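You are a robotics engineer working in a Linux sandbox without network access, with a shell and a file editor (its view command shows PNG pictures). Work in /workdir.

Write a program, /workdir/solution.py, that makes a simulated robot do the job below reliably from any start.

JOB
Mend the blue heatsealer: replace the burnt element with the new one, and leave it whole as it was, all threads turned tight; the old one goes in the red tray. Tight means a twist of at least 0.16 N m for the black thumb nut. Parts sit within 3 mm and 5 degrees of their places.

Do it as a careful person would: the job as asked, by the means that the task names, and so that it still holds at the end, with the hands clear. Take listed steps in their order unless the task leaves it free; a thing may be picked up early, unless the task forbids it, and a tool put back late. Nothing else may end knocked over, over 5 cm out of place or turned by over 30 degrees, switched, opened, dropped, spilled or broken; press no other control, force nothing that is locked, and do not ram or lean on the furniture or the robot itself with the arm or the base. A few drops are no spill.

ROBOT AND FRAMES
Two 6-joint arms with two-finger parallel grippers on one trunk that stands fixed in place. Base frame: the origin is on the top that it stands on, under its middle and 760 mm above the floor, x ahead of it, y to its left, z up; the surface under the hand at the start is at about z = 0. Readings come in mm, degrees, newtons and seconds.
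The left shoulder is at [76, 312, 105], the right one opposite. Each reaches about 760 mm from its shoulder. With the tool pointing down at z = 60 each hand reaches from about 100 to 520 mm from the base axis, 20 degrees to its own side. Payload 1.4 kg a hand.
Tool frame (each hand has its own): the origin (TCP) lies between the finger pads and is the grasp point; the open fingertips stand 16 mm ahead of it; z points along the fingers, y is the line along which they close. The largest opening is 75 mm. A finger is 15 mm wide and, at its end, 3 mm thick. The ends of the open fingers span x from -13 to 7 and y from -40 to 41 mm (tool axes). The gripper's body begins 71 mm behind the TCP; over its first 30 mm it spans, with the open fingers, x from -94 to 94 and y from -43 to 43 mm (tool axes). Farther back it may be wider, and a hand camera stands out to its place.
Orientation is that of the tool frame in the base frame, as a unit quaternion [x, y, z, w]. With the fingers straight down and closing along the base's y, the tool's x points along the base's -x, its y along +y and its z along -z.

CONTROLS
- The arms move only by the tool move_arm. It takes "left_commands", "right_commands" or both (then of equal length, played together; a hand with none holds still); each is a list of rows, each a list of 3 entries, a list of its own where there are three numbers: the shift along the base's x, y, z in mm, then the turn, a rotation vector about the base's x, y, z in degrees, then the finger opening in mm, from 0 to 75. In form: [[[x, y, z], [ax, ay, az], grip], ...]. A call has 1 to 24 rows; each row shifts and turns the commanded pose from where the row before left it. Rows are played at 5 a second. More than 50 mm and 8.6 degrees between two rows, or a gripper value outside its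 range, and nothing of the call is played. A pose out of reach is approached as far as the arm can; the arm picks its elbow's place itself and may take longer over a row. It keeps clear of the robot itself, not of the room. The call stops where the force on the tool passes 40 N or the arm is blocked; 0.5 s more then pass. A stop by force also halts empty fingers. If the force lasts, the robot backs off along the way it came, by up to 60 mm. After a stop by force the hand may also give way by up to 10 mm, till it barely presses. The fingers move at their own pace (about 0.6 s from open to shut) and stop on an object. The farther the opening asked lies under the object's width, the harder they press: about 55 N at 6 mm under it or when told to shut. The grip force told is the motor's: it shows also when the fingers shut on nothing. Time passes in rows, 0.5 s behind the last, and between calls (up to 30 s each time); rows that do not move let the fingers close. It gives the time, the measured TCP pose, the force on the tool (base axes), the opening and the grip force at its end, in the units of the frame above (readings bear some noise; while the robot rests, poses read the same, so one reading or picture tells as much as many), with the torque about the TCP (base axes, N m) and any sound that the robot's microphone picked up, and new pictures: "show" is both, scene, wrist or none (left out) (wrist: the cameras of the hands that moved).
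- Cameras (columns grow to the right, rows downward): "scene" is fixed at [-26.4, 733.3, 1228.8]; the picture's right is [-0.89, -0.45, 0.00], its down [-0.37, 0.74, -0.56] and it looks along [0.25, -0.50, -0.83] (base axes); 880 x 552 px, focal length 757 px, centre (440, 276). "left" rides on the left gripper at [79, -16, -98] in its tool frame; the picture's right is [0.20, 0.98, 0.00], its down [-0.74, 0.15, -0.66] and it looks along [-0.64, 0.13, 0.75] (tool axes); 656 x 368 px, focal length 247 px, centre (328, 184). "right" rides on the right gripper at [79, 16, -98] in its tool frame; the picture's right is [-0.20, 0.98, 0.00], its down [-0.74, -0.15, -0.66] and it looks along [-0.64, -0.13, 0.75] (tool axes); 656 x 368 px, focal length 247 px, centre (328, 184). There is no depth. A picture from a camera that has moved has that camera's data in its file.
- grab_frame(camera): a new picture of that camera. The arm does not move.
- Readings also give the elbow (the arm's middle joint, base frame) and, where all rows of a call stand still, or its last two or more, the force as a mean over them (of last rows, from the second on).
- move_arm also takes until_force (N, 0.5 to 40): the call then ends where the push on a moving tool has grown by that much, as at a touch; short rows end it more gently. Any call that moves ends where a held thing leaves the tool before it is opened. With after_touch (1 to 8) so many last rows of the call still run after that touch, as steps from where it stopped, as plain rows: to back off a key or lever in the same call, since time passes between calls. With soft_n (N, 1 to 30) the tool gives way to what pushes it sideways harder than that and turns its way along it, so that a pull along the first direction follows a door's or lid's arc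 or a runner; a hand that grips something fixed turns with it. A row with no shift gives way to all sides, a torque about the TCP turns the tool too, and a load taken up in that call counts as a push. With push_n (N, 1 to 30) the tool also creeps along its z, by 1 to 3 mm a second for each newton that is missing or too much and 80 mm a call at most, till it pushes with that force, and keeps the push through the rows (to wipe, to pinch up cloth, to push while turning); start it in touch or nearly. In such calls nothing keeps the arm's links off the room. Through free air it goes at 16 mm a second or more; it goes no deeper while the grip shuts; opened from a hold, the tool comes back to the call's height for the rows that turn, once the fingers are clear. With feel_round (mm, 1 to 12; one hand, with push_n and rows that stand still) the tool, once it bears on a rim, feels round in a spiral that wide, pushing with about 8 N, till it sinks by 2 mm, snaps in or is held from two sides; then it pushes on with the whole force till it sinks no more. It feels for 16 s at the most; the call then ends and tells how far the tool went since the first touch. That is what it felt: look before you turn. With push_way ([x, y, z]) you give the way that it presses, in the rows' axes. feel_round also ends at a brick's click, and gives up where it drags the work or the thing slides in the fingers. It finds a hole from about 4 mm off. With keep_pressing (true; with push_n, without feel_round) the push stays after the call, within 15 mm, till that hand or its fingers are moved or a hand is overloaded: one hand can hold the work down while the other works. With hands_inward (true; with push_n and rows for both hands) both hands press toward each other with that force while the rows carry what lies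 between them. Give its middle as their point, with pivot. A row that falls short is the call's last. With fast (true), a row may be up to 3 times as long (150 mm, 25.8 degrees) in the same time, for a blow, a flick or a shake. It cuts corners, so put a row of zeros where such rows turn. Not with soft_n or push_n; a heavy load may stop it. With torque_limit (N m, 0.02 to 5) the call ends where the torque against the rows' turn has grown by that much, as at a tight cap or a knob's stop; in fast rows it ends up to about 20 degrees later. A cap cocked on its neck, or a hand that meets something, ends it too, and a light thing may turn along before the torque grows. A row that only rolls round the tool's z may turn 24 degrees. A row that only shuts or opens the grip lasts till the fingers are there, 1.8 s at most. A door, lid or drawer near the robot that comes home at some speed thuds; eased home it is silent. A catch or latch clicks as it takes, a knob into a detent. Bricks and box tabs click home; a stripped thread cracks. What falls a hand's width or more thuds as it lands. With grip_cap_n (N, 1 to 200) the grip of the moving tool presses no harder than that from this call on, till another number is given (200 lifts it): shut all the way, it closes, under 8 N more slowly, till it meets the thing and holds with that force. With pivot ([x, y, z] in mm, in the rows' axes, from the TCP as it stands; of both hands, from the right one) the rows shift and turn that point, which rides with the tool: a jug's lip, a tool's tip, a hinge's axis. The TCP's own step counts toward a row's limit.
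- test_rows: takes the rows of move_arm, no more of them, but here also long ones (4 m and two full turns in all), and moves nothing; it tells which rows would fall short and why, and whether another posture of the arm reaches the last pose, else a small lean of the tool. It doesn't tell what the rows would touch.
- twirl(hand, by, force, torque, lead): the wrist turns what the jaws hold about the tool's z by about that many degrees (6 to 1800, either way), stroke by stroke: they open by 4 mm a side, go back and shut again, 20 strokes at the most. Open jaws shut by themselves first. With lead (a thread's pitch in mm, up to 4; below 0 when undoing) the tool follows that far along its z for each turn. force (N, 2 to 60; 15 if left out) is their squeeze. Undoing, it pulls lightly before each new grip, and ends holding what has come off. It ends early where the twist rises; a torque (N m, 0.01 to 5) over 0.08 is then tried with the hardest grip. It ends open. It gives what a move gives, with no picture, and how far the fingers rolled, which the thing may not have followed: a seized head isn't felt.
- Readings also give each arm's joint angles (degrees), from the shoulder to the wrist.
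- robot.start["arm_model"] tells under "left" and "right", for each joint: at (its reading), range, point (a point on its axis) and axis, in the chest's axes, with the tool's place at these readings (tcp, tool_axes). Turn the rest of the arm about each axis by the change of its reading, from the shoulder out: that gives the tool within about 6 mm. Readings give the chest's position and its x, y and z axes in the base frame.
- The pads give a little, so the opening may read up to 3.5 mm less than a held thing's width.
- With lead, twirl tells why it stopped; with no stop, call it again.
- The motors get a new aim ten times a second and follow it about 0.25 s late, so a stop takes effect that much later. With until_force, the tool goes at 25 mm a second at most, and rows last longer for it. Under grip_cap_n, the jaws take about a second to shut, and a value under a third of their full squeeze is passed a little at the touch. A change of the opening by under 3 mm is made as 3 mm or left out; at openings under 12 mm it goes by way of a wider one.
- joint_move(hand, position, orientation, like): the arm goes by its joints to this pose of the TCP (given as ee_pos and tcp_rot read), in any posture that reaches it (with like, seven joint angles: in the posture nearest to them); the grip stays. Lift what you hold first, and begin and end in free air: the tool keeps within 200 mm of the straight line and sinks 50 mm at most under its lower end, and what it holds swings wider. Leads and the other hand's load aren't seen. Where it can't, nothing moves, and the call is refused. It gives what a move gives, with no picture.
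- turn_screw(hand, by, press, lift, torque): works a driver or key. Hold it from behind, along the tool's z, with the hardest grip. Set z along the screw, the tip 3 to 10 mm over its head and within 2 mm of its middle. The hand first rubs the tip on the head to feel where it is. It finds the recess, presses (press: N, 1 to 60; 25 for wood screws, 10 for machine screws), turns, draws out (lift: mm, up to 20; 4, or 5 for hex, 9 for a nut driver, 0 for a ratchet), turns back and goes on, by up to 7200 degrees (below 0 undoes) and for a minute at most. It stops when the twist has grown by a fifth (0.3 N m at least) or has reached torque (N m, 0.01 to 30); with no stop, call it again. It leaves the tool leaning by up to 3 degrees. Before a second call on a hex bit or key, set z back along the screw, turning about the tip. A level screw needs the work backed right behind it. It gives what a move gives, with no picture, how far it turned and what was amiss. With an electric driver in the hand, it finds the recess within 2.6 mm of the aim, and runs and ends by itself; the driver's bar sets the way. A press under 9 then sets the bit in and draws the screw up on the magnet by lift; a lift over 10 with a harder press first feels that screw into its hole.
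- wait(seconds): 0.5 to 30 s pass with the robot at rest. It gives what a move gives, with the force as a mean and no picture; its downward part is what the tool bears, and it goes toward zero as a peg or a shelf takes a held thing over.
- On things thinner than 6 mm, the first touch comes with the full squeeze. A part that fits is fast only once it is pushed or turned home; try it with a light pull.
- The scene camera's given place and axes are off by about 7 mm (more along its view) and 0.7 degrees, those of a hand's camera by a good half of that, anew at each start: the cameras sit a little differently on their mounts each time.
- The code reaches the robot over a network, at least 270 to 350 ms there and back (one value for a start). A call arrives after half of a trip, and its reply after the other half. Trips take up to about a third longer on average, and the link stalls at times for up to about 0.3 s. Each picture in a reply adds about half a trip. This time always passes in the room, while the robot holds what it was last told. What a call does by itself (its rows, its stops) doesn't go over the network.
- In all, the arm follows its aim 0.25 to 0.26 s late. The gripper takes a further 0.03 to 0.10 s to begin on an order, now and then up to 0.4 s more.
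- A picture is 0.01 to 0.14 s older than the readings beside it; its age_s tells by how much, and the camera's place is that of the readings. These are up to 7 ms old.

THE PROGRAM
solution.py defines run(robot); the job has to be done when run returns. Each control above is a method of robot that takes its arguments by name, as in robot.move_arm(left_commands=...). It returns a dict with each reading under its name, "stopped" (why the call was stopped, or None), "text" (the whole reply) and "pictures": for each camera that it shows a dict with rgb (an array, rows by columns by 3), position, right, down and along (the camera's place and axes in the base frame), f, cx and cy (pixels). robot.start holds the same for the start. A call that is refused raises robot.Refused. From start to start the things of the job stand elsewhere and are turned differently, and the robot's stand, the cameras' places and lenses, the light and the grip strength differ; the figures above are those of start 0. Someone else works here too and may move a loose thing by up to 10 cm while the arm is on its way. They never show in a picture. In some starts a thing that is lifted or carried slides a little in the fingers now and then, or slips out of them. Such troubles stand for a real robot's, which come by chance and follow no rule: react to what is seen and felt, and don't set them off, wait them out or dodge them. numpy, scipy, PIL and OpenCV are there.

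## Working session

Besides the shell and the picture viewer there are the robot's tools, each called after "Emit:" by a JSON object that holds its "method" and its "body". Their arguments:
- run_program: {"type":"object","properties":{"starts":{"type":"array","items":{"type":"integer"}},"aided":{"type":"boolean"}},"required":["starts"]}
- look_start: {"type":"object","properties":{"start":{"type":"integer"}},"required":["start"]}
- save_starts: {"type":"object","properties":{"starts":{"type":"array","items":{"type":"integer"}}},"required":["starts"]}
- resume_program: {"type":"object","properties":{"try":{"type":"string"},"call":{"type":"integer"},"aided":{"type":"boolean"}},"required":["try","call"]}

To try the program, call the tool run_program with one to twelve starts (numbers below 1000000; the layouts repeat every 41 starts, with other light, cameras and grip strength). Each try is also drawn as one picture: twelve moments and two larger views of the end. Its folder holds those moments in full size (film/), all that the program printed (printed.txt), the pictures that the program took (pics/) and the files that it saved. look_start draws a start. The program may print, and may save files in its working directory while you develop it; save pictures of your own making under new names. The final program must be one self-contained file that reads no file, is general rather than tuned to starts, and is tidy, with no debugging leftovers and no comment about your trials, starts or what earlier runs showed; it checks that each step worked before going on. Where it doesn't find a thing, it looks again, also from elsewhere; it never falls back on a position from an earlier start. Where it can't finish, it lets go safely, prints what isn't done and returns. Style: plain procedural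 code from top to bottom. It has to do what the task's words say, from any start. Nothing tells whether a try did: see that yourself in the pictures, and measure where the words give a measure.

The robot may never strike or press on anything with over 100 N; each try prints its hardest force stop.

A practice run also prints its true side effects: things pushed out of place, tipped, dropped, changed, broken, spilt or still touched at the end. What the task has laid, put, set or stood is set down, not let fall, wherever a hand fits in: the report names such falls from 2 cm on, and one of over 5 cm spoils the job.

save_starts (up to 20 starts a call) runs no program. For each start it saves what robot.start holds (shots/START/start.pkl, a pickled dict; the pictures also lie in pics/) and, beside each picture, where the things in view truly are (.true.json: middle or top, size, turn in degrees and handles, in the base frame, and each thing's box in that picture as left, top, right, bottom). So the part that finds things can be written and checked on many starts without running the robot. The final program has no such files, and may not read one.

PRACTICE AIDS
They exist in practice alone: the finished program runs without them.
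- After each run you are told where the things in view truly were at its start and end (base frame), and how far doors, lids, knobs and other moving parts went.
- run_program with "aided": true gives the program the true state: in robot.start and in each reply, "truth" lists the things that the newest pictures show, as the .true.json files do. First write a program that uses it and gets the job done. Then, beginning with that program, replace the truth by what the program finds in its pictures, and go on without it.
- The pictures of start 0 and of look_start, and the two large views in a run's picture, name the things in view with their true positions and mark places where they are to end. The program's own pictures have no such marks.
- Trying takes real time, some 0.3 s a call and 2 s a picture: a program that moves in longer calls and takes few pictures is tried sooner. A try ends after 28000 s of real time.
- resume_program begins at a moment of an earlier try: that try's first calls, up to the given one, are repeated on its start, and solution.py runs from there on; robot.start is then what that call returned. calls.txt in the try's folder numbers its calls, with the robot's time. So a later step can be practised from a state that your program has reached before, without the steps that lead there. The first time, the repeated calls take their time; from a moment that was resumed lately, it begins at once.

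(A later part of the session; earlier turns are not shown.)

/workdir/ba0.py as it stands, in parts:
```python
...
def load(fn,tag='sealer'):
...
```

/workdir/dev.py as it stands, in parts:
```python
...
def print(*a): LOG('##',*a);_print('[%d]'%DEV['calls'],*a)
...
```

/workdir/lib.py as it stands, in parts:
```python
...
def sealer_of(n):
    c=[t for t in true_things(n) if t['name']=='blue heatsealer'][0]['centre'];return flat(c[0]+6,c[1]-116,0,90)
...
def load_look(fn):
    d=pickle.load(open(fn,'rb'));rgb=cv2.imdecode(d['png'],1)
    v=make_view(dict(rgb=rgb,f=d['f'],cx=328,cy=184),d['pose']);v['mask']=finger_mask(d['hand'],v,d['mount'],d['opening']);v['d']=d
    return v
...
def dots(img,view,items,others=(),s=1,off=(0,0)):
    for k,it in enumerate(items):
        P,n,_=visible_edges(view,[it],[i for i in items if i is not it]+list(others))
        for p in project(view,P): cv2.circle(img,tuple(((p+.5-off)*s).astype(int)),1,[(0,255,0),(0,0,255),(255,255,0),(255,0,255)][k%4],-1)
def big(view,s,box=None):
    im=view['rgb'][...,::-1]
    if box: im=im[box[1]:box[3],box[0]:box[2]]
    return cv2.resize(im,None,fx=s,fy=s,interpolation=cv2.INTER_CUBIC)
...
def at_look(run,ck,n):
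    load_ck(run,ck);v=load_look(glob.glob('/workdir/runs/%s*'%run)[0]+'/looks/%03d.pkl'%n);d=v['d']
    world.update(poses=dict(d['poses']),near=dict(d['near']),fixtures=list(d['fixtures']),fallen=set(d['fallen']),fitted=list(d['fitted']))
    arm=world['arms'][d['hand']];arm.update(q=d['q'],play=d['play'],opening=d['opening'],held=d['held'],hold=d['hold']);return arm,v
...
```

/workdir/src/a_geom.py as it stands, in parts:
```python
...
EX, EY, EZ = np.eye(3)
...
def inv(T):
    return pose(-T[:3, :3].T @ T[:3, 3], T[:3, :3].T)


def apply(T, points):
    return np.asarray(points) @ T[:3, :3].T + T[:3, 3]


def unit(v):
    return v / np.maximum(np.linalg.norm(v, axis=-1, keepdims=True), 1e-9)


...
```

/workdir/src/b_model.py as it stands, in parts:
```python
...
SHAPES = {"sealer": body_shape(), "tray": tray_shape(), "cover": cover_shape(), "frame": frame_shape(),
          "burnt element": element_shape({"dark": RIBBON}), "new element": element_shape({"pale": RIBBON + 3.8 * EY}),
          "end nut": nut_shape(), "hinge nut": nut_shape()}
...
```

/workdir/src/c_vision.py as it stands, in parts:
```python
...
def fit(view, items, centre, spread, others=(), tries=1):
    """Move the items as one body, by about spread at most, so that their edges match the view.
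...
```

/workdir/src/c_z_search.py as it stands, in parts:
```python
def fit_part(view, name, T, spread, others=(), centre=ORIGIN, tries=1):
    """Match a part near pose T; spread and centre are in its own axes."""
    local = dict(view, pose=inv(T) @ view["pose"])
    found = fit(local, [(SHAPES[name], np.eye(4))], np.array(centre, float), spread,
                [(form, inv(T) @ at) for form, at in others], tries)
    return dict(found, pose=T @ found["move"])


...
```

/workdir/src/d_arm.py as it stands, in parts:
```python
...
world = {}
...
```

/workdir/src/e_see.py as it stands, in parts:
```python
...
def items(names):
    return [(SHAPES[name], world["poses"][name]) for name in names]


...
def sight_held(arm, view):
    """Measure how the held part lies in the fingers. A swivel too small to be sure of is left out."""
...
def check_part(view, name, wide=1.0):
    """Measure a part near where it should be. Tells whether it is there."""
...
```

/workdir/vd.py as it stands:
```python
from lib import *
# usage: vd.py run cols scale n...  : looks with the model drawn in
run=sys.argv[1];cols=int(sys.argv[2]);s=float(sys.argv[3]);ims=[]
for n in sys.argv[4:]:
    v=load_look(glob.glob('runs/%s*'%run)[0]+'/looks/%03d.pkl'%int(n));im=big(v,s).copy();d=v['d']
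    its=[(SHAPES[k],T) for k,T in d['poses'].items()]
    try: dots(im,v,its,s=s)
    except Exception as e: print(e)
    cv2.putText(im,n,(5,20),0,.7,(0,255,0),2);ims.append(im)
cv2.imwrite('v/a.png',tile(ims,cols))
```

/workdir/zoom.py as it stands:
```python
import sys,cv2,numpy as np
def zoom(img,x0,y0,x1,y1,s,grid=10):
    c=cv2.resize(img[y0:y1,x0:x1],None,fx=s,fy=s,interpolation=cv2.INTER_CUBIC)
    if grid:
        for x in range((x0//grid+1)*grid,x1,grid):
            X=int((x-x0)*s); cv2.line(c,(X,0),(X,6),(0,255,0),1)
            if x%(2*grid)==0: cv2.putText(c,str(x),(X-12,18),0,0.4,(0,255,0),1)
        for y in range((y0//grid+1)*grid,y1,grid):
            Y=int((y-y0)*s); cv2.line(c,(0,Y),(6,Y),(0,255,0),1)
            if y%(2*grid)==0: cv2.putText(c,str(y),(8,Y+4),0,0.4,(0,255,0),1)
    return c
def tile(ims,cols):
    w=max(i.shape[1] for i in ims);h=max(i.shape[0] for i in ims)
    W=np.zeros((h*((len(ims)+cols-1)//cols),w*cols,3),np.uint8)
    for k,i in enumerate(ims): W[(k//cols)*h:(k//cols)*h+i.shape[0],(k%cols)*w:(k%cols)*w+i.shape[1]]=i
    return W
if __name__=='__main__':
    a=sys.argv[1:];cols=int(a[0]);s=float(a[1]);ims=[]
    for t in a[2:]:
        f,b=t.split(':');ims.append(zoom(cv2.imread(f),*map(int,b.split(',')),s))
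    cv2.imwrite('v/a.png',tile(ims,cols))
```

```bash
cd /workdir; grep -n -B3 -A14 "carried to" runs/024_start22/log.txt | awk '/hinge nut|carried|trouble|=====/' | cut -c1-200 | sed -n 1,30p; echo; awk '/===== screw the hinge/,0' runs/024_start22/log.txt | cut -c1-200 | head; echo; awk '/===== put the burnt/,/===== fit the new/' runs/024_start0/log.txt | cut -c1-170; echo;  awk '/===== take the hinge/,/===== take the frame/' runs/024_start36/log.txt | grep -v swing | cut -c1-170
```

```text
55:[79|175]   carried to (-190.0 10.0 0.0|0.0 0.0 -55.7) at (-189.7 10.0 12.0|-0.0 -0.1 -55.3) {2 calls}
62-[85|184] ===== take the hinge nut off
114-[149|329]     held hinge nut 0.98 n39 (113.6 -0.4 88.5|-0.0 0.1 -38.3) slid [-0.7  0.3  1.5 -0.1  0.  -0. ] [([351.0, 202.0, 96.0], 37.0, 0), ([341.0, -102.0, 8.0], -95.0, 0)]
115:[151|339]   carried to (185.0 95.0 0.0|0.0 0.0 -158.3) at (186.4 96.0 11.5|-0.3 0.4 -158.2) {2 calls}
117-[152|340]     held hinge nut 0.90 n36 (185.4 96.9 12.2|-0.3 0.4 -158.3) slid [-0.1  0.   0.   0.   0.   0. ] [([254.0, 274.0, 19.0], -83.0, 0), ([341.0, -102.0, 8.0], -95.0, 0)]
118:[153|342]   carried to (185.0 105.0 0.0|0.0 0.0 -158.7) at (186.5 104.1 12.4|0.3 -0.0 -158.9) {1 calls}
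120-[154|343]     held hinge nut 0.90 n36 (186.7 104.7 12.8|0.4 -0.0 -158.9) slid [-0.   0.   0.   0.1  0.   0. ] [([247.0, 275.0, 20.0], -83.0, 0), ([341.0, -102.0, 8.0], -95.0, 0)]
122-[159|351]     check hinge nut True 0.90 n55 (185.6 105.4 1.4|-0.5 0.2 -158.5) [([246.0, 274.0, 8.0], -83.0, 0), ([341.0, -102.0, 8.0], -95.0, 0)]
124-[159|351] ===== take the frame off
134:[171|381]   carried to (95.0 168.0 0.0|0.0 0.0 0.0) at (93.0 168.1 10.1|0.1 0.5 -0.1) {2 calls}
140-[177|390] ===== take the cover off
150:[187|410]   carried to (40.0 100.0 0.0|0.0 0.0 0.0) at (41.7 99.3 16.5|-0.0 -0.5 0.0) {1 calls}
156-[193|419] ===== put the burnt element in the tray
166:[204|448]   carried to (-309.0 -43.0 4.0|0.0 0.0 -89.9) at (-309.8 -39.4 12.9|0.2 0.8 -90.0) {3 calls}
173-[210|458] ===== fit the new element
183:[222|483]   carried to (0.0 0.0 78.0|0.0 0.0 0.0) at (-0.9 0.5 85.4|0.3 0.0 -0.0) {1 calls}
221:[270|548]   carried to (0.0 -0.3 73.5|0.0 0.0 -0.1) at (0.8 -1.2 83.6|-0.2 0.2 -0.1) {1 calls}
257:[311|607]   carried to (0.0 0.0 83.5|0.0 0.0 0.0) at (-2.4 0.8 87.7|-0.1 0.8 0.1) {1 calls}
298:[362|677]   carried to (-114.0 0.0 83.5|0.0 0.0 -47.5) at (-115.2 -0.2 91.8|-0.1 0.1 -47.8) {1 calls}

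[428|821] ===== screw the hinge nut on
[429|825]   span -69 51
[429|825]   grip hinge nut x 0 pitch 10 at (185.6 105.4 1.4|-0.5 0.2 -158.6)
[429|825]   plan 4
[431|832]   look 81 sealer sp 1.9 [-0.2  0.5 -0.5 -0.1 -0.3 -0.1] 0.86 n135
[431|832]     check hinge nut False 0.00 n0 (185.6 105.4 1.4|-0.5 0.2 -158.6) [([273.0, 325.0, 8.0], -82.0, 0), ([350.0, -26.0, 73.0], -125.0, 0)]
[431|832]     check hinge nut False 0.22 n11 (190.2 65.9 8.7|-1.6 0.3 -158.6) [([273.0, 325.0, 8.0], -82.0, 0), ([350.0, -26.0, 73.0], -125.0, 0)]
[431|832]     SEARCH hinge nut (236.2 77.1 0.1|0.1 -0.1 172.8) [([273.0, 325.0, 8.0], -82.0, 0), ([350.0, -26.0, 73.0], -125.0, 0)]
[431|832] ## trouble: the left hand cannot get at the hinge nut
[431|832]   span -69 51

[216|463] ===== put the burnt element in the tray
[216|463]   grip burnt element x -45 pitch 20 at (0.0 0.0 60.0|0.0 0.0 0.0)
[216|463]   plan 4
[218|468]   look 37 sealer sp 2.0 [ 0.3 -0.1 -0.5  0.   0.4  0.1] 0.86 n251
[218|468]     check burnt element True 0.92 n164 (0.3 -0.0 59.8|-0.1 -0.3 0.1) [([400.0, 38.0, 64.0], -90.0, 0)]
[220|470]   look 38 sealer sp 1.9 [-0.4  0.2  0.1  0.1  0.1 -0.1] 0.87 n259
[220|470]     check burnt element True 0.88 n163 (0.0 -0.1 60.0|-0.1 -0.1 0.1) [([400.0, 38.0, 64.0], -90.0, 0)]
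[224|477]   look 39 sealer sp 1.8 [-0.  -0.5  0.  -0.  -0.1  0. ] 0.94 n93
[224|477]     held burnt element 0.92 n99 (-0.2 0.1 81.3|-0.0 -0.1 0.3) slid [-0.5 -0.3  0.1  0.  -0.   0.2] [([400.0, 38.0, 85.0], -90.0, 0)]
[224|477]   took burnt element opening 10.9 {6 calls}
[227|491]   carried to (-308.9 -41.7 4.0|0.0 0.0 -90.0) at (-308.1 -36.7 13.1|-0.2 0.9 -90.0) {3 calls}
[228|493]   look 40 sealer sp 2.5 [0. 0. 0. 0. 0. 0.] 0.00 n0
[228|493]     held burnt element 0.93 n102 (-308.0 -36.8 13.2|-0.1 0.9 -89.9) slid [0.  0.2 0.  0.  0.  0. ] [([437.0, -270.0, 17.0], -180.0, 1)]
[228|493]     SEARCH tray (-308.3 -17.7 0.0|0.0 0.0 -90.4) [([440.0, -270.0, 11.0], 0.0, 0)]
[229|496]   carried to (-308.3 -17.7 4.0|0.0 0.0 -90.4) at (-307.7 -16.3 16.0|-0.1 0.6 -90.2) {1 calls}
[230|497]   look 41 sealer sp 2.6 [-0.5  0.3 -0.2 -0.1  0.   0.2] 1.00 n31
[230|497]     held burnt element 0.84 n94 (-307.3 -15.3 16.2|0.1 0.6 -90.2) slid [-0.5  0.1  0.5  0.   0.   0. ] [([416.0, -270.0, 20.0], 180.0, 0)]
[230|497]     SEARCH tray (-307.4 -40.4 0.0|0.0 0.0 -89.6) [([440.0, -270.0, 11.0], 0.0, 0)]
[231|501]   carried to (-307.4 -40.4 4.0|0.0 0.0 -89.6) at (-307.1 -37.3 13.0|-0.2 0.6 -89.6) {1 calls}
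[232|502]    TRUTH moved red tray [440.0, -270.0, 11.0] [438.0, -270.0, 11.0] 0.0
[232|502]   look 42 sealer sp 2.5 [0. 0. 0. 0. 0. 0.] 0.00 n0
[232|502]     held burnt element 0.93 n103 (-307.4 -38.6 13.5|-0.2 0.5 -89.6) slid [ 0.4 -0.1 -0.4  0.   0.  -0. ] [([439.0, -270.0, 17.0], -180.0, 0)]
[232|502]     SEARCH tray (-308.3 -18.7 0.0|0.0 0.0 -90.3) [([438.0, -270.0, 11.0], 0.0, 0)]
[233|505]   carried to (-308.3 -18.7 4.0|0.0 0.0 -90.3) at (-308.0 -18.0 15.3|-0.0 0.7 -90.1) {1 calls}
[234|506]   look 43 sealer sp 2.6 [-0.3  0.2 -0.4 -0.1  0.   0.1] 1.00 n28
[234|506]     held burnt element 0.89 n100 (-308.0 -17.7 15.1|-0.0 0.6 -90.0) slid [-0.1  0.   0.2  0.   0.   0. ] [([418.0, -271.0, 19.0], 180.0, 0)]
[234|506]     SEARCH tray (-307.8 -38.6 0.0|0.0 0.0 -89.8) [([438.0, -270.0, 11.0], 0.0, 0)]
[234|506] ## trouble: the place for the burnt element keeps changing
[236|517]   carried to (-170.0 185.0 0.0|0.0 0.0 0.0) at (-171.7 185.8 10.9|0.3 0.5 -0.1) {2 calls}
[237|518]   look 44 sealer sp 2.6 [-0.   0.4 -0.6 -0.  -0.   0.1] 0.94 n170
[237|518]     held burnt element 0.92 n98 (-171.5 185.3 10.5|0.3 0.5 -0.2) slid [ 0.4 -0.3 -0.5  0.  -0.  -0.1] [([215.0, -134.0, 14.0], -90.0, 1)]
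[242|526]   look 45 sealer sp 2.0 [-0.2 -0.1 -0.1 -0.  -0.1 -0. ] 0.92 n158
[242|526]     check burnt element True 0.95 n167 (-169.7 185.0 -0.4|-0.0 -0.1 0.1) [([215.0, -132.0, 4.0], -90.0, 0)]
[242|526]   grip burnt element x -45 pitch 20 at (-169.7 185.0 -0.4|-0.0 -0.1 0.1)
[244|528]   look 46 sealer sp 1.6 [-0.1 -0.2  0.   0.1 -0.   0. ] 0.95 n156
[244|528]     check burnt element True 0.93 n168 (-169.5 184.8 -0.5|-0.1 -0.3 0.2) [([215.0, -132.0, 4.0], -90.0, 0)]
[246|531]   look 47 sealer sp 1.9 [ 0.2 -0.1 -0.3 -0.  -0.1 -0.1] 0.90 n139
[246|531]     check burnt element True 0.94 n170 (-169.7 185.0 -0.2|-0.2 -0.0 0.1) [([215.0, -132.0, 4.0], -90.0, 0)]
[253|540]   look 48 sealer sp 1.9 [-0.1  0.2 -0.2 -0.1 -0.   0. ] 0.95 n176
[253|540]     held burnt element 0.94 n100 (-168.5 182.8 10.8|-0.6 -0.4 0.0) slid [ 0.  -0.3  1.  -0.   0.   0.3] [([217.0, -131.0, 15.0], -90.0, 1)]
[253|540]   took burnt element opening 10.9 {9 calls}
[255|553]   carried to (-307.8 -38.6 4.0|0.0 0.0 -89.8) at (-307.2 -34.3 13.1|-0.2 0.8 -89.5) {2 calls}
[256|554]   look 49 sealer sp 2.5 [-0.1 -0.  -0.2 -0.  -0.   0. ] 1.00 n12
[256|554]     held burnt element 0.84 n90 (-307.0 -35.9 14.2|-0.2 0.5 -89.5) slid [ 0.1  0.2 -0.2  0.   0.   0. ] [([436.0, -269.0, 18.0], -180.0, 1)]
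[256|554]     SEARCH tray (-308.6 -38.1 0.0|0.0 0.0 89.8) [([438.0, -270.0, 11.0], 0.0, 0)]
[261|562]   look 50 sealer sp 2.3 [-0.5  0.5 -0.2 -0.  -0.   0.2] 1.00 n23
[261|562]     check burnt element True 0.94 n164 (-307.0 -38.2 4.1|0.1 -0.2 -90.0) [([438.0, -270.0, 8.0], 180.0, 0)]
[261|562] == checkpoint 6 call 261 look 50
[261|562] ===== fit the new element

[69|178] ===== take the hinge nut off
[70|181]   plan 4
[72|187]   mount left [ 0.8  3.8 -0.9 -0.3 -0.2  0.1] 0.95 / start (array([ 0.4,  3.3, -0.7, -0.3, -0.2, -0. ]), np.float64(0.36))
[73|188]   look 17 sealer sp 12.0 [ -4.2 -10.5  10.1  -4.   -2.2   1.7] 0.88 n500
[75|192]   look 18 sealer sp 4.6 [-1.3 -2.1  0.4 -0.6 -0.2  0.1] 0.91 n604
[77|196]   look 19 sealer sp 3.3 [ 1.2  1.7 -1.7 -0.2  0.1  0.4] 0.94 n510
[77|196]   span -64 46
[79|201]   look 20 sealer sp 3.5 [-2.7  1.3 -1.3  0.4  0.4 -0.1] 0.87 n508
[79|201]     check hinge nut True 0.94 n57 (114.1 0.1 64.9|0.1 -0.0 0.0) [([350.0, 102.0, 73.0], -90.0, 0), ([339.0, -202.0, 8.0], -10.0, 0)]
[81|205]   look 21 sealer sp 2.9 [-1.5  1.2 -0.3  0.3 -0.2 -0.3] 0.95 n250
[83|209]   look 22 sealer sp 2.6 [-0.3 -1.4 -0.3 -0.3 -0.1 -0.1] 0.94 n335
[85|212]   look 23 sealer sp 2.3 [ 0.1 -0.3 -0.5 -0.2 -0.2 -0.1] 0.90 n239
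[136|329]   look 24 sealer sp 2.3 [-0.1  0.  -0.2 -0.1 -0.2  0.1] 0.93 n212
[136|329]     held hinge nut 1.00 n41 (113.7 -0.3 88.6|-0.1 0.0 -44.2) slid [-0.9  0.3  2.6  0.  -0.  -0. ] [([351.0, 102.0, 96.0], -50.0, 1), ([339.0, -202.0, 8.0], -10.
[138|340]   carried to (185.0 105.0 0.0|0.0 0.0 -154.3) at (184.8 105.0 11.7|0.0 0.1 -154.5) {2 calls}
[139|341]   look 25 sealer sp 4.1 [ 3.9  0.3 -1.1 -0.1 -0.1  0.2] 0.90 n85
[139|341]     held hinge nut 0.91 n37 (184.4 108.0 12.5|-0.1 0.3 -154.6) slid [-0.1  0.   0.1  0.1  0.  -0. ] [([245.0, 172.0, 19.0], -160.0, 0), ([339.0, -202.0, 8.0], -
[140|344]   carried to (200.0 95.0 0.0|0.0 0.0 -179.7) at (201.1 95.8 10.5|-0.2 0.4 -179.9) {1 calls}
[141|345]   look 26 sealer sp 2.4 [ 0.1 -0.4  0.6 -0.1 -0.1 -0. ] 0.67 n28
[141|345]     held hinge nut 0.93 n38 (201.0 95.9 10.4|-0.2 0.4 -179.8) slid [ 0.1 -0.  -0.1  0.1  0.   0. ] [([256.0, 189.0, 16.0], 174.0, 0), ([339.0, -202.0, 8.0], -10
[142|348]   carried to (185.0 105.0 0.0|0.0 0.0 -154.3) at (183.9 105.2 14.3|-0.2 -0.2 -154.5) {1 calls}
[143|350]   look 27 sealer sp 2.1 [ 1.  -0.8 -0.3  0.1 -0.  -0.1] 0.96 n88
[143|350]     held hinge nut 0.88 n36 (184.5 105.4 14.6|-0.0 -0.3 -154.4) slid [-0.1  0.   0.1  0.1  0.  -0. ] [([248.0, 173.0, 20.0], -160.0, 1), ([339.0, -202.0, 8.0], 
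[144|353]   carried to (200.0 95.0 0.0|0.0 0.0 -179.7) at (202.3 96.6 10.1|-0.6 0.5 -179.8) {1 calls}
[145|354]   look 28 sealer sp 2.4 [-0.  -0.3  0.8 -0.1 -0.1  0. ] 0.63 n28
[145|354]     held hinge nut 0.93 n38 (202.3 96.7 10.0|-0.5 0.5 -179.9) slid [ 0.1 -0.  -0.   0.1  0.   0. ] [([255.0, 190.0, 16.0], 174.0, 1), ([339.0, -202.0, 8.0], -10
[145|354] ## trouble: the place for the hinge nut keeps changing
[146|357]   carried to (185.0 105.0 0.0|0.0 0.0 -154.3) at (182.5 103.3 14.8|0.0 -0.7 -154.2) {1 calls}
[147|358]   look 29 sealer sp 1.9 [ 0.7 -0.4 -0.1 -0.  -0.  -0.1] 0.93 n85
[147|358]     held hinge nut 0.88 n36 (182.5 103.7 14.8|0.1 -0.8 -154.0) slid [-0.   0.  -0.   0.1  0.  -0. ] [([249.0, 170.0, 21.0], -160.0, 1), ([339.0, -202.0, 8.0], -
[148|362]   carried to (200.0 95.0 0.0|0.0 0.0 -179.7) at (200.1 95.7 10.6|-0.2 0.0 -179.8) {1 calls}
[149|363]   look 30 sealer sp 2.3 [-0.1 -0.   0.5 -0.  -0.   0.1] 0.67 n29
[149|363]     held hinge nut 0.93 n38 (200.2 95.8 10.5|-0.2 0.2 -179.7) slid [ 0.1 -0.  -0.1  0.1  0.   0. ] [([256.0, 188.0, 16.0], 174.0, 1), ([339.0, -202.0, 8.0], -10
[150|366]   carried to (185.0 105.0 0.0|0.0 0.0 -154.3) at (183.6 103.2 15.0|0.1 -0.7 -154.3) {1 calls}
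[151|367]   look 31 sealer sp 1.8 [ 0.2 -0.4 -0.1  0.  -0.  -0.1] 0.92 n81
[151|367]     held hinge nut 0.88 n36 (184.0 103.2 15.1|0.1 -0.7 -154.3) slid [-0.2  0.   0.1  0.   0.  -0. ] [([250.0, 172.0, 21.0], -160.0, 1), ([339.0, -202.0, 8.0], -
[156|375]   look 32 sealer sp 1.9 [-1.3  1.2  0.6 -0.2 -0.2 -0.2] 0.84 n153
[156|375]     check hinge nut True 0.93 n54 (185.8 105.8 2.0|-0.6 0.4 -154.2) [([247.0, 174.0, 8.0], -160.0, 0), ([339.0, -202.0, 8.0], -10.0, 0)]
[156|375] == checkpoint 3 call 156 look 32
[156|375] ===== take the frame off
```

```bash
cd /workdir && cat > st.sh <<'E'
for r in runs/$1_*; do echo "$r: $(grep -E '=====|  sink |trouble' $r/log.txt | sed -E 's/^\[[0-9]+\|[0-9]+\] +//; s/===== (fit the new |fit the |screw the )/\n   /; s/=====.*//; s/sink \(([-0-9.]+), ([-0-9.]+)\) (T|F)[a-z]+ \{([0-9]+) calls\}/\3\4/; s/## trouble:/!!/; s/\{[0-9]+s cpu\}//' | tr '\n' ' ' | sed 's/  */ /g')"; done
E
sh st.sh 024; grep -h mount runs/024_*/log.txt | cut -c1-150 | awk '{print}' | sed -E 's/\/ start.*, /\/ /' | sed -E 's/\[[^]]*\]//g' | tr '\n' ';'
```

```text
runs/024_start0:  !! the place for the burnt element keeps changing element T7 T9 T8 cover T9 T7 T3 frame T10 T6 T12 end nut on T7 T4 hinge nut on T7 T1 
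runs/024_start11:  element T10 T8 T8 cover T22 T8 T2 frame T7 T7 T9 end nut on T26 T3 hinge nut on T6 T3 
runs/024_start14:  element T8 T6 T147 cover T6 T10 T4 frame T10 T8 T12 end nut on T8 T4 hinge nut on T9 T4 
runs/024_start16:  element T7 T8 T8 cover T6 T7 T4 frame T9 T9 T13 end nut on T6 T4 hinge nut on T6 T3 
runs/024_start22:  element T6 T10 T8 cover T8 T7 T2 frame T7 T8 T8 end nut on T9 T1 hinge nut on !! the left hand cannot get at the hinge nut !! the left hand cannot get at the hinge nut !! the left hand cannot get at the hinge nut !! the left hand cannot get at the hinge nut !! the left hand cannot get at the hinge nut !! the left hand cannot get at the hinge nut !! the left hand cannot get at the hinge nut !! the left hand cannot get at the hinge nut 
runs/024_start27:  element T6 T9 T7 cover T27 T9 T4 frame T7 T6 T11 end nut on T6 T2 hinge nut on T6 T4 
runs/024_start29:  element T8 T5 T8 cover T8 T7 T4 frame T8 T9 T8 end nut on T6 T3 hinge nut on T7 T4 
runs/024_start31:  element T5 T10 T3 cover T6 T9 T1 frame T10 T9 T10 end nut on T7 T2 hinge nut on T5 T4 
runs/024_start32:  !! the hinge nut slipped out of the fingers element T7 T9 T10 cover T5 T6 T3 frame T10 T8 T11 end nut on T7 T2 hinge nut on T8 T4 
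runs/024_start33:  element T6 T25 T9 cover T7 T6 T4 frame T9 T7 T10 end nut on T28 T4 hinge nut on T7 T3 
runs/024_start36:  !! the place for the hinge nut keeps changing element T7 T6 T4 cover T6 T7 T4 frame T7 T9 T9 end nut on T6 T3 hinge nut on T8 T3 
runs/024_start7:  element T8 T7 T6 cover T7 T8 T4 frame T10 T8 T11 end nut on T5 T2 hinge nut on T6 T4 
   mount right  0.92 / np.float64(0.93));   mount left  0.87 / np.float64(0.99));    <stopped in row 18 (right hand): the torque grew by the amount asked; the commanded pose is now the measured one>;    <stopped in row 4 (left hand): the torque grew by the amount asked; the commanded pose is now the measured one>;   mount right  0.89 / np.float64(0.93));   mount left  0.98 / np.float64(0.95));    <stopped in row 6 (right hand): the torque grew by the amount asked; the commanded pose is now the measured one>;    <stopped in row 5 (left hand): the torque grew by the amount asked; the commanded pose is now the measured one>;   mount right  0.91 / np.float64(0.93));   mount left  0.96 / np.float64(0.99));    <stopped in row 17 (right hand): the torque grew by the amount asked; the commanded pose is now the measured one>;    <stopped in row 7 (left hand): the torque grew by the amount asked; the commanded pose is now the measured one>;   mount right  0.78 / np.float64(0.92));   mount left  0.96 / np.float64(0.89));    <stopped in row 5 (right hand): the torque grew by the amount asked; the commanded pose is now the measured one>;    <stopped in row 5 (left hand): the torque grew by the amount asked; the commanded pose is now the measured one>;   mount right  0.80 / np.float64(0.96));   mount left  0.89 / np.float64(0.64));    <stopped in row 17 (right hand): the torque grew by the amount asked; the commanded pose is now the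 measured one>;   mount right  0.83 / np.float64(0.96));   mount left  0.95 / np.float64(0.53));    <stopped in row 6 (right hand): the torque grew by the amount asked; the commanded pose is now the measured one>;    <stopped in row 16 (left hand): the torque grew by the amount asked; the commanded pose is now the measured one>;   mount right  0.81 / np.float64(0.99));   mount left  0.96 / np.float64(0.64));    <stopped in row 7 (right hand): the torque grew by the amount asked; the commanded pose is now the measured one>;    <stopped in row 9 (left hand): the torque grew by the amount asked; the commanded pose is now the measured one>;   mount right  0.93 / np.float64(0.95));   mount left  0.93 / np.float64(0.99));    <stopped in row 4 (right hand): the torque grew by the amount asked; the commanded pose is now the measured one>;    <stopped in row 5 (left hand): the torque grew by the amount asked; the commanded pose is now the measured one>;   mount right  0.94 / np.float64(0.96));   mount left  0.98 / np.float64(0.99));    <head pan, tilt:  | stopped in row 5 (right hand): the torque grew by the amount asked; the commanded pose is now the measur;    <head pan, tilt:  | stopped in row 17 (left hand): the torque grew by the amount asked; the commanded pose is now the measu;   mount right  0.80 / np.float64(0.95));   mount left  0.99 / np.float64(0.88));    <stopped in row 7 (right hand): the torque grew by the amount asked; the commanded pose is now the measured one>;    <stopped in row 8 (left hand): the torque grew by the amount asked; the commanded pose is now the measured one>;   mount right  0.86 / np.float64(0.94));   mount left  0.95 / np.float64(0.36));    <stopped in row 4 (right hand): the torque grew by the amount asked; the commanded pose is now the measured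 one>;    <stopped in row 15 (left hand): the torque grew by the amount asked; the commanded pose is now the measured one>;   mount right  0.91 / np.float64(0.95));   mount left  0.96 / np.float64(1.0));    <stopped in row 17 (right hand): the torque grew by the amount asked; the commanded pose is now the measured one>;    <stopped in row 16 (left hand): the torque grew by the amount asked; the commanded pose is now the measured one>;
```

```bash
cd /workdir && awk '/===== fit the new/,/===== fit the cover/' runs/024_start14/log.txt | cut -c1-190 | sed -n 10,60p; python vd.py 024_start0 2 1.2 40 41 42 49
```

```text
[255|535]   took new element opening 10.7 {8 calls}
[257|543]   carried to (0.0 0.0 78.0|0.0 0.0 0.0) at (-0.3 1.6 85.3|0.4 0.1 -0.1) {2 calls}
[259|546]   look 47 sealer sp 2.0 [-0.1 -0.5  0.2  0.1 -0.1 -0.2] 0.96 n87
[259|546]     held new element 0.73 n66 (0.3 0.9 78.0|-0.0 -2.1 0.4) slid [-0.   0.2  0.1  0.   0.   0.1] [([400.0, 39.0, 79.0], -90.0, 2)]
[267|555]       creep True want [ 0.1 -0.  13.5 -0.1  0.  20.5] got [ 0.3 -0.1 13.5  0.1  0.3 20.4] F [-1.4 -1.  -0.6] {8 calls}
[268|556]   look 48 sealer sp 1.9 [-0.4  0.3  0.3  0.1  0.1 -0.1] 0.93 n86
[268|556]     held new element 0.70 n63 (0.0 -0.3 77.1|-0.0 -2.2 0.1) slid [-0.   0.1  0.1  0.   0.   0. ] [([401.0, 39.0, 78.0], -90.0, 2)]
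[269|558]       creep True want [ 0.1 -0.  13.5 -0.1  0.  20.5] got [ 0.4 -0.3 13.7  0.2 -0.3 20.8] F [2.5 0.6 1.7] {1 calls}
[270|558]       creep True want [ 0.1 -0.  11.2 -0.1  0.  18.2] got [-0.4  0.6 11.6 -0.5  0.6 18.7] F [ 1.   1.1 -0.5] {1 calls}
[273|562]       creep False want [ 0.1 -0.   8.8 -0.1  0.  15.8] got [-0.5  0.7  8.7 -0.6  0.7 15.1] F [-1.3 -1.4 -0.1] {3 calls}
[276|565]       creep False want [ 0.1 -0.   6.5 -0.1  0.  13.5] got [-0.4  0.7  5.4 -0.6  0.9 11.8] F [ 0.1 -0.3 -0.6] {3 calls}
[277|566]   look 49 sealer sp 1.9 [-0.1  0.2 -0.1  0.   0.1 -0.1] 0.92 n94
[277|566]     held new element 0.74 n66 (-0.6 0.7 68.5|0.2 -2.0 0.1) slid [ 0.   0.  -0.   0.1  0.   0. ] [([400.0, 38.0, 70.0], -90.0, 2)]
[277|566]   sink (6.5, 13.5) True {8 calls}
[280|570]       creep False want [ 0.   0.   6.5 -0.  -0.  11.2] got [-0.3  0.1  7.1 -0.4  0.  12.3] F [-1.2 -1.4 -1. ] {3 calls}
[281|571]       creep True want [ 0.  -0.   6.5 -0.   0.   8.8] got [-0.2  0.2  6.4 -0.2  0.1  8.4] F [-1.  -2.1 -1. ] {1 calls}
[282|572]       creep True want [ 0.   0.   6.5  0.  -0.   6.5] got [-0.2 -0.   6.2 -0.2  0.2  6.4] F [-1.4 -1.9 -1.4] {1 calls}
[283|573]   look 50 sealer sp 1.9 [ 0.1  0.4  0.   0.1 -0.1  0. ] 0.93 n87
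[283|573]     held new element 0.72 n65 (-0.5 0.2 66.2|0.3 -0.0 0.1) slid [-0.  0. -0.  0.  0. -0.] [([400.0, 38.0, 67.0], -90.0, 1)]
[283|573]   sink (6.5, 6.5) True {6 calls}
[286|577]       creep False want [ 0.   0.   4.3  0.  -0.   4.3] got [-0.5  0.6  2.7 -0.5  0.6  2.5] F [ 0.3 -1.7 -0.6] {3 calls}
[286|577]       creep True want [ 0.   0.   2.2  0.  -0.   2.2] got [-0.5  0.6  2.7 -0.5  0.6  2.5] F [ 0.3 -1.7 -0.6]
[289|580]       creep False want [ 0.  0.  0.  0. -0.  0.] got [-0.5  0.6  1.9 -0.5  0.5  1.8] F [-1.4 -0.7  3.7] {3 calls}
[290|581]   look 51 sealer sp 1.9 [-0.1  0.1 -0.6  0.   0.1  0. ] 0.93 n94
[290|581]     held new element 0.78 n70 (-0.8 0.4 62.5|-0.1 0.0 -0.1) slid [-0.2  0.   0.1 -0.  -0.  -0. ] [([400.0, 38.0, 64.0], -90.0, 0)]
[300|592]       creep False want [ 0.4 -0.2  7.   0.4 -0.2  7. ] got [-0.4  1.   6.4 -0.4  1.1  5.8] F [ 0.1 -1.1 -0.5] {10 calls}
[303|596]       creep False want [ 0.4 -0.2  4.3  0.4 -0.2  4.3] got [-0.4  0.7  3.7 -0.4  0.7  3.2] F [1.4 0.9 0.6] {3 calls}
[306|599]       creep False want [ 0.4 -0.2  2.2  0.4 -0.2  2.2] got [-0.4  0.9  2.5 -0.4  0.8  2.2] F [-0.6 -2.1  2.2] {3 calls}
[309|602]       creep False want [ 0.4 -0.2  0.   0.4 -0.2  0. ] got [-0.6  0.9  2.2 -0.6  0.6  2.2] F [ 1.4 -0.2  5.6] {3 calls}
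[310|603]   look 52 sealer sp 1.9 [-0.4  0.2 -0.5  0.   0.1 -0. ] 0.90 n93
[310|603]     held new element 0.79 n70 (-0.8 0.4 62.8|-0.2 -0.0 -0.1) slid [-0.1  0.   0.1 -0.   0.  -0. ] [([400.0, 38.0, 64.0], -90.0, 0)]
[320|614]       creep False want [0.8 0.4 7.  0.8 0.4 7. ] got [-0.2  0.9  7.1 -0.2  1.   6.3] F [-1.7 -1.8 -0.9] {10 calls}
[323|618]       creep False want [0.8 0.4 4.3 0.8 0.4 4.3] got [-0.3  1.2  3.8 -0.3  1.1  2.9] F [-0.5 -1.8  0.4] {3 calls}
[326|621]       creep False want [0.8 0.4 2.2 0.8 0.4 2.2] got [0.  1.5 2.8 0.  1.7 2.2] F [ 0.  -1.2  3.3] {3 calls}
[329|624]       creep False want [0.8 0.4 0.  0.8 0.4 0. ] got [-0.2  1.5  2.5 -0.2  1.3  2.3] F [1.1 0.2 6.4] {3 calls}
[330|625]   look 53 sealer sp 1.9 [-0.5  0.6 -0.4  0.   0.1 -0. ] 0.96 n94
[330|625]     held new element 0.73 n66 (-0.8 0.7 62.5|-0.2 0.1 -0.1) slid [ 0.  -0.1 -0.1  0.  -0.  -0. ] [([400.0, 38.0, 64.0], -90.0, 0)]
[340|636]       creep False want [ 1.2 -1.4  7.   1.2 -1.4  7. ] got [0.1 0.5 5.9 0.1 0.5 4.9] F [-2.5 -0.7 -1.8] {10 calls}
[343|640]       creep False want [ 1.2 -1.4  4.3  1.2 -1.4  4.3] got [0.3 0.4 3.6 0.2 0.6 2.6] F [-1.7 -0.6 -1.4] {3 calls}
[346|643]       creep False want [ 1.2 -1.4  2.2  1.2 -1.4  2.2] got [-0.   0.6  2.8 -0.   0.6  2.3] F [ 1.5 -0.4  1.5] {3 calls}
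[349|646]       creep False want [ 1.2 -1.4  0.   1.2 -1.4  0. ] got [0.1 0.8 2.6 0.1 0.9 2. ] F [-1.5 -1.3  3.7] {3 calls}
[350|647]   look 54 sealer sp 1.9 [-0.7  0.9 -0.2  0.1  0.   0.1] 0.89 n89
[350|647]     held new element 0.78 n69 (-0.8 0.1 62.3|0.2 0.2 -0.1) slid [ 0.  -0.1 -0.1 -0.  -0.  -0. ] [([400.0, 38.0, 64.0], -90.0, 0)]
[360|658]       creep False want [ 2.3 -1.   7.   2.3 -1.   7. ] got [-0.6  0.5  8.7 -0.6  0.   6.2] F [-1.1 -1.8 -1.5] {10 calls}
[363|662]       creep False want [ 2.3 -1.   4.3  2.3 -1.   4.3] got [-0.4  1.   4.2 -0.4  0.7  2. ] F [-1.7 -1.8  0.1] {3 calls}
[366|665]       creep False want [ 2.3 -1.   2.2  2.3 -1.   2.2] got [-0.2  0.9  3.5 -0.2  0.9  1.8] F [-1.  -2.1 -0.2] {3 calls}
[369|668]       creep False want [ 2.3 -1.   0.   2.3 -1.   0. ] got [0.1 1.  2.5 0.1 1.2 1.1] F [-0.6 -3.3  4.4] {3 calls}
[370|669]   look 55 sealer sp 1.9 [-0.6  1.  -0.3  0.   0.1  0.1] 0.90 n91
[370|669]     held new element 0.72 n65 (-0.9 0.3 62.0|0.2 0.5 -0.1) slid [-0.1 -0.  -0.1 -0.  -0.  -0. ] [([400.0, 39.0, 64.0], -90.0, 0)]
[380|680]       creep False want [ 0.4 -1.2  7.   0.4 -1.2  7. ] got [-0.8  0.1  7.2 -0.8 -0.1  6.4] F [ 0.1 -1.   0.6] {10 calls}
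[383|684]       creep False want [ 0.4 -1.2  4.3  0.4 -1.2  4.3] got [-0.8  0.   2.8 -0.8  0.5  1.7] F [-3.2 -1.7 -0.8] {3 calls}
```

View /workdir/v/a.png

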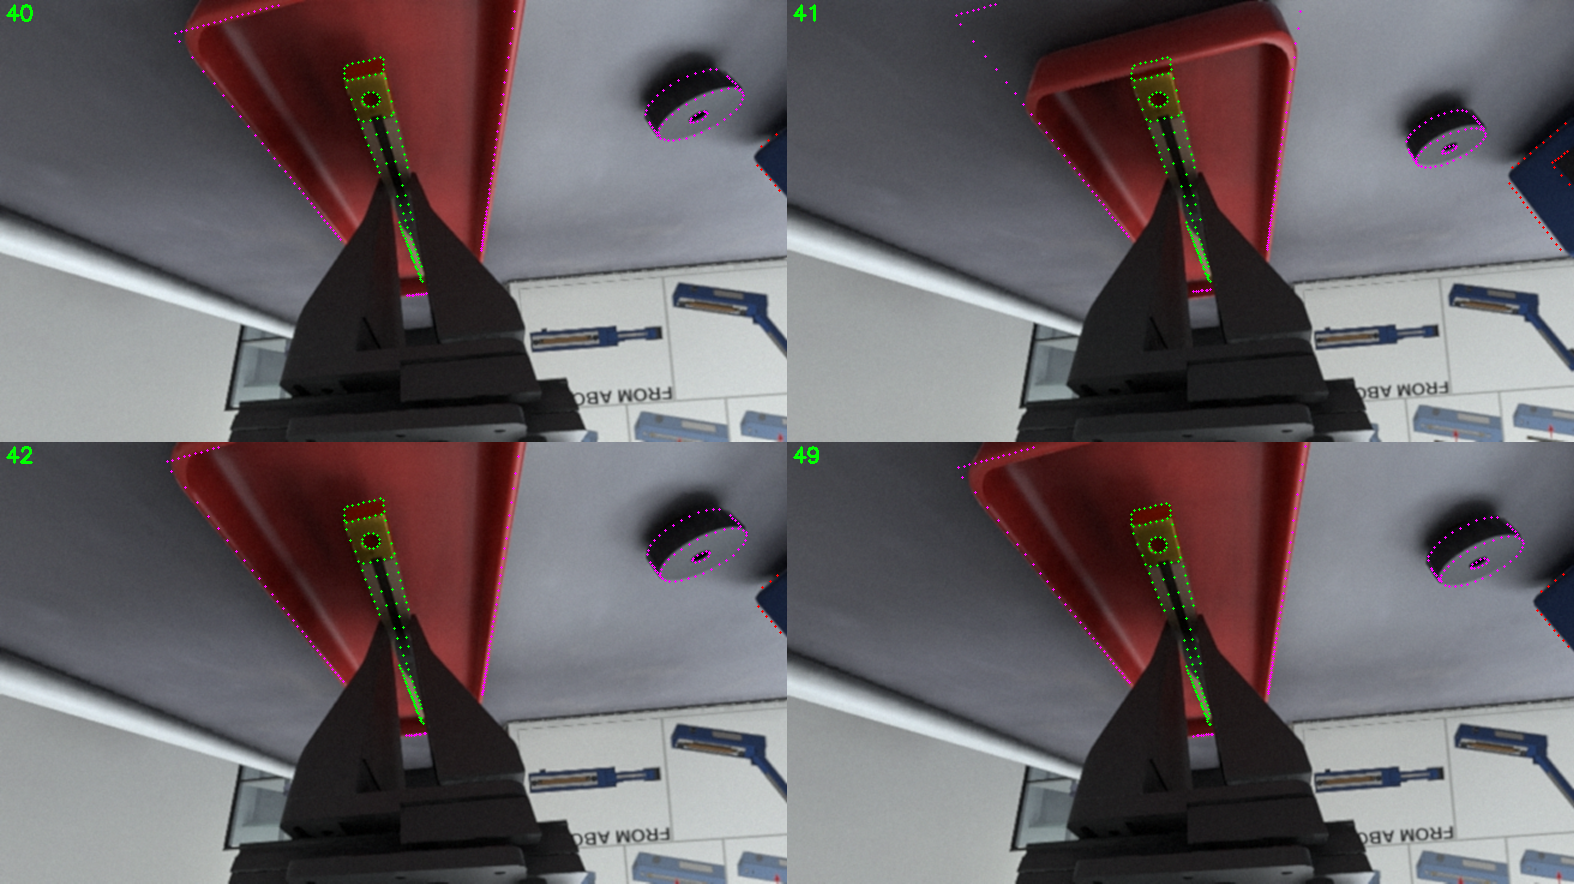

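```bash
cd /workdir && awk '/===== fit the new/,/===== fit the cover/' runs/024_start14/log.txt | cut -c1-190 | sed -n 1,10p; cat > t12.py <<'E'
from lib import *
ims=[]
for run,n in (('024_start14',45),('024_start14',46),('024_start14',51)):
    arm,v=at_look(run,6,n)
    if arm['held']: sight_held(arm,v)
    else: check_part(v,'new element')
    b=(240,0,420,260)
    im=big(v,3.2,b).copy();ims.append(im.copy())
    dots(im,v,[(SHAPES['new element'],world['poses']['new element'])],s=3.2,off=b[:2])
    ims.append(im)
cv2.imwrite('v/a.png',tile([ims[1],ims[4],ims[5]],3))
E
python t12.py
```

```text
[245|518] ===== fit the new element
[245|518]   grip new element x -45 pitch 20 at (-167.6 140.2 14.1|-0.4 -0.0 -0.0)
[245|518]   plan 4
[247|525]   look 44 sealer sp 2.3 [ 0.   0.6  0.  -0.  -0.1  0. ] 0.91 n128
[247|525]     check new element True 0.91 n156 (-167.5 139.5 13.7|-0.4 0.0 0.0) [([260.0, -130.0, 18.0], -90.0, 0)]
[249|527]   look 45 sealer sp 2.0 [ 0.5  0.1 -0.4 -0.1  0.  -0.1] 0.97 n109
[249|527]     check new element True 0.93 n174 (-167.6 139.4 13.7|-0.5 0.2 -0.0) [([260.0, -130.0, 18.0], -90.0, 0)]
[255|535]   look 46 sealer sp 2.0 [ 0.   0.2 -0.3  0.  -0.1  0.1] 0.94 n120
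[255|535]     held new element 0.76 n67 (-169.4 139.8 25.4|-0.3 -0.1 0.3) slid [-1.4  0.3  2.7 -0.   0.   0.3] [([260.0, -130.0, 27.0], -89.0, 0)]
[255|535]   took new element opening 10.7 {8 calls}
```

View /workdir/v/a.png

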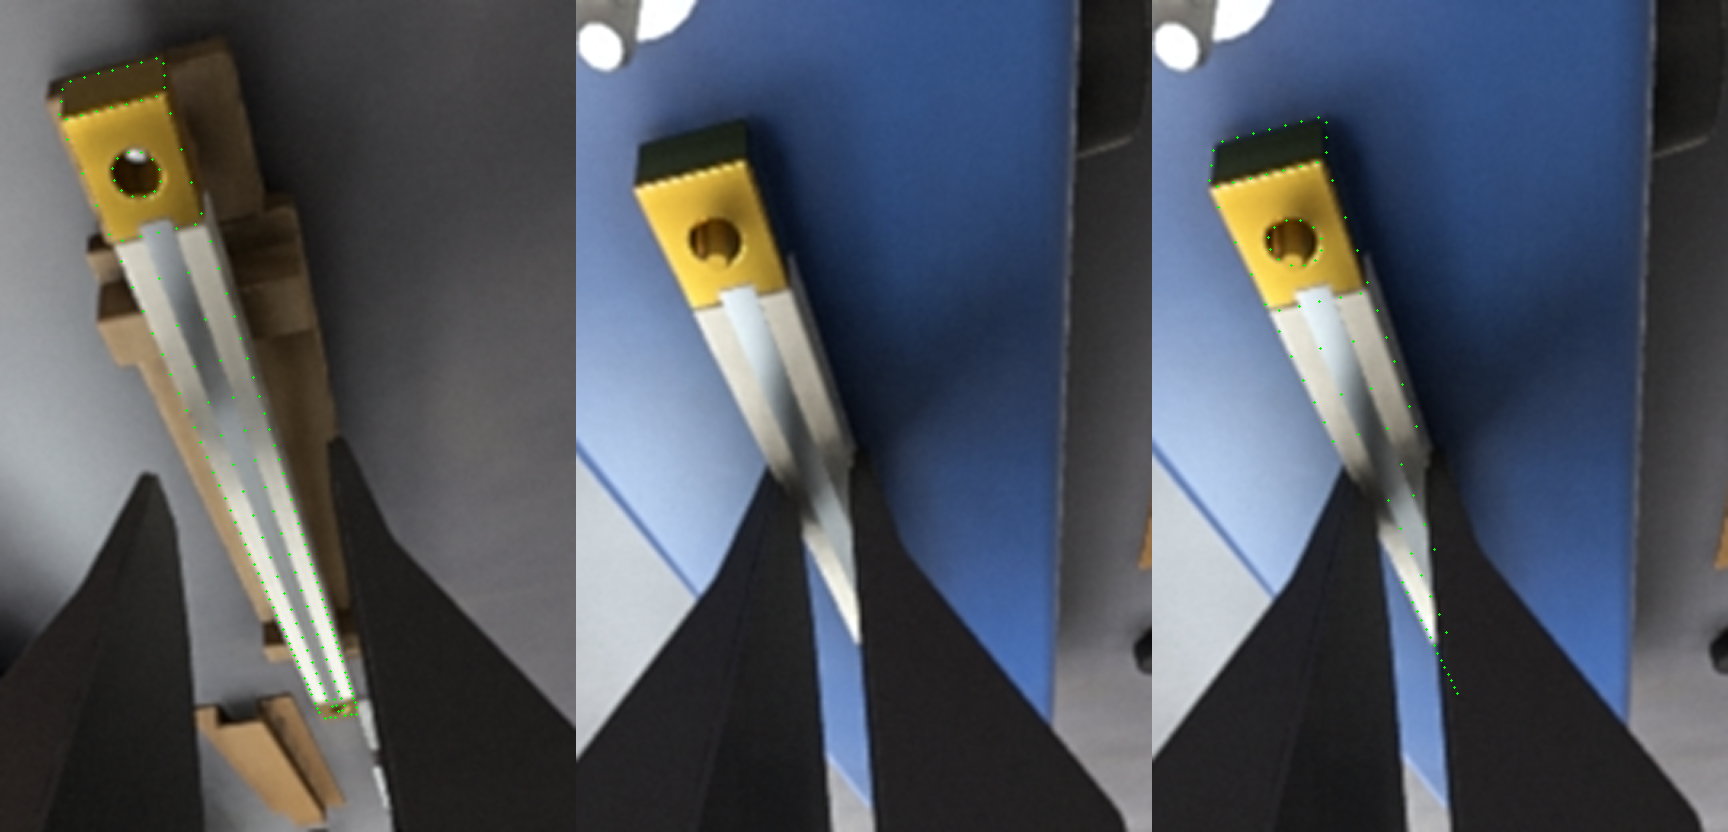

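```bash
cd /workdir && cat > t19.py <<'E'
from lib import *
import lib
from multiprocessing import Pool
TN={'frame':('clamp frame',5.85),'cover':('brown element cover',5),'burnt element':('burnt element',3.85),'new element':('element',3.85)}
base_outline=lib.outline
def variant(lo,hi):
    def outline(edges, T, eye):
        points,tangents,seen=base_outline(edges,T,eye)
        n1,n2=[edges[:, i:i + 3] @ T[:3, :3].T for i in (6, 9)]
        a, b = (n1 * unit(eye - points)).sum(1), (n2 * unit(eye - points)).sum(1)
        m=np.minimum(a,b)
        return points,tangents,seen&~((edges[:,12]==0)&(m>lo)&(m<hi))
    return outline
V=[base_outline,variant(0.0,0.2)]
def job(run):
    n0=int(run.split('start')[1]);St=sealer_of(n0);out={}
    for fn in sorted(glob.glob(run+'/looks/*.pkl')):
        d=pickle.load(open(fn,'rb'));nm=d['held']
        if nm not in TN or len(out.get(nm,[]))>=5: continue
        P=d['poses'];S=P['sealer'];names=['sealer']+d['fitted']
        if np.abs((inv(S)@P[nm])[:2,3]).max()>10: continue
        tr=[np.array(t['centre']) for t in d['truth'] if t['name']==TN[nm][0]]
        if not tr: continue
        v=load_look(fn);tool=v['pose']@inv(d['mount']);lib.outline=base_outline
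        f=fit(v,[(SHAPES[k],P[k]) for k in names],tool[:3,3],np.array([2,2,2,.6,.6,.6]),[(SHAPES[k],T) for k,T in P.items() if k not in names],1)
        if f['count']<60: continue
        tool=inv(f['move'])@tool;v['pose']=tool@d['mount'];row=[]
        for o in V:
            lib.outline=o
            g=fit_part(v,nm,tool@d['hold'],[6,.6,4,.8,.05,.4],[(SHAPES[k],X) for k,X in P.items() if k!=nm],apply(inv(d['hold']),12*EZ),2)
            row+=list((apply(St@inv(S)@g['pose'],TN[nm][1]*EZ)-tr[0])@St[:3,:3])+[g['share']]
        out.setdefault(nm,[]).append(row)
    return {k:np.mean(o,0) for k,o in out.items()}
runs=sorted(glob.glob('runs/024_*'))+[r for r in sorted(glob.glob('runs/021_*')) if r[-6:] not in('start0','start7')]
R=Pool(2).map(job,runs)
for nm in TN:
    A=np.array([r[nm] for r in R if nm in r]);print(nm,len(A))
    for k in range(len(V)):
        B=A[:,4*k:4*k+4];print('  v%d mean'%k,B.mean(0),'rms',np.sqrt((B[:,:3]**2).mean(0)),'z',B[:,2].round(1))
E
OMP_NUM_THREADS=1 OPENBLAS_NUM_THREADS=1 python t19.py
```

```text
frame 22
  v0 mean [ 0.24 -0.2  -0.6   0.94] rms [0.53 0.33 0.64] z [-0.7 -0.9 -0.6 -0.3 -0.9 -0.2 -0.7 -0.2 -0.4 -0.8 -0.8 -0.7 -0.4 -0.6 -0.7 -0.5 -0.4 -0.8 -0.9 -0.6 -0.5 -0.7]
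  v1 mean [ 0.25 -0.15 -0.61  0.94] rms [0.53 0.3  0.65] z [-0.7 -0.8 -0.6 -0.3 -0.8 -0.2 -0.7 -0.3 -0.4 -0.8 -0.8 -0.7 -0.4 -0.6 -0.8 -0.5 -0.4 -0.8 -0.9 -0.6 -0.5 -0.7]
cover 22
  v0 mean [0.12 0.08 0.03 0.85] rms [0.35 0.21 0.38] z [ 0.  -0.  -0.9  0.5 -0.5  0.5  0.2 -0.5  0.2  0.1 -0.2  0.1 -0.2 -0.3 -0.2 -0.   0.5 -0.1  0.4 -0.   0.2  0.8]
  v1 mean [0.13 0.1  0.03 0.85] rms [0.36 0.21 0.35] z [ 0.  -0.  -0.7  0.5 -0.5  0.5  0.2 -0.4  0.2  0.1 -0.2  0.1 -0.2 -0.3 -0.2 -0.1  0.5 -0.1  0.4 -0.   0.2  0.7]
burnt element 22
  v0 mean [-0.01  0.09  0.22  0.9 ] rms [0.34 0.31 0.46] z [ 0.1 -0.3  0.3  1.   0.   0.   0.2 -0.5  0.8 -0.5  0.1  0.3  0.  -0.   0.6  0.9  0.6  0.3 -0.1  0.7  0.4 -0.1]
  v1 mean [-0.07  0.11  0.32  0.9 ] rms [0.34 0.31 0.49] z [ 0.1 -0.2  0.5  1.   0.2  0.1  0.3 -0.2  0.7 -0.3  0.2  0.5  0.1  0.1  0.6  1.1  0.8  0.3  0.1  0.7  0.5  0.1]
new element 22
  v0 mean [0.12 0.05 0.43 0.92] rms [0.37 0.23 0.79] z [-0.3  0.1  2.7  1.2  0.3 -0.2 -0.  -0.9  0.6  0.1 -0.2  0.4  0.6  0.6  0.3  0.7  0.6  0.6  0.7  0.4  0.6  0.7]
  v1 mean [-0.04  0.11  0.65  0.92] rms [0.36 0.25 0.92] z [-0.2  0.3  2.7  1.6  0.5  0.1  0.2 -0.6  0.5  0.2  0.1  0.3  0.8  0.9  0.6  0.9  1.   0.9  1.1  0.8  0.7  1.1]
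```

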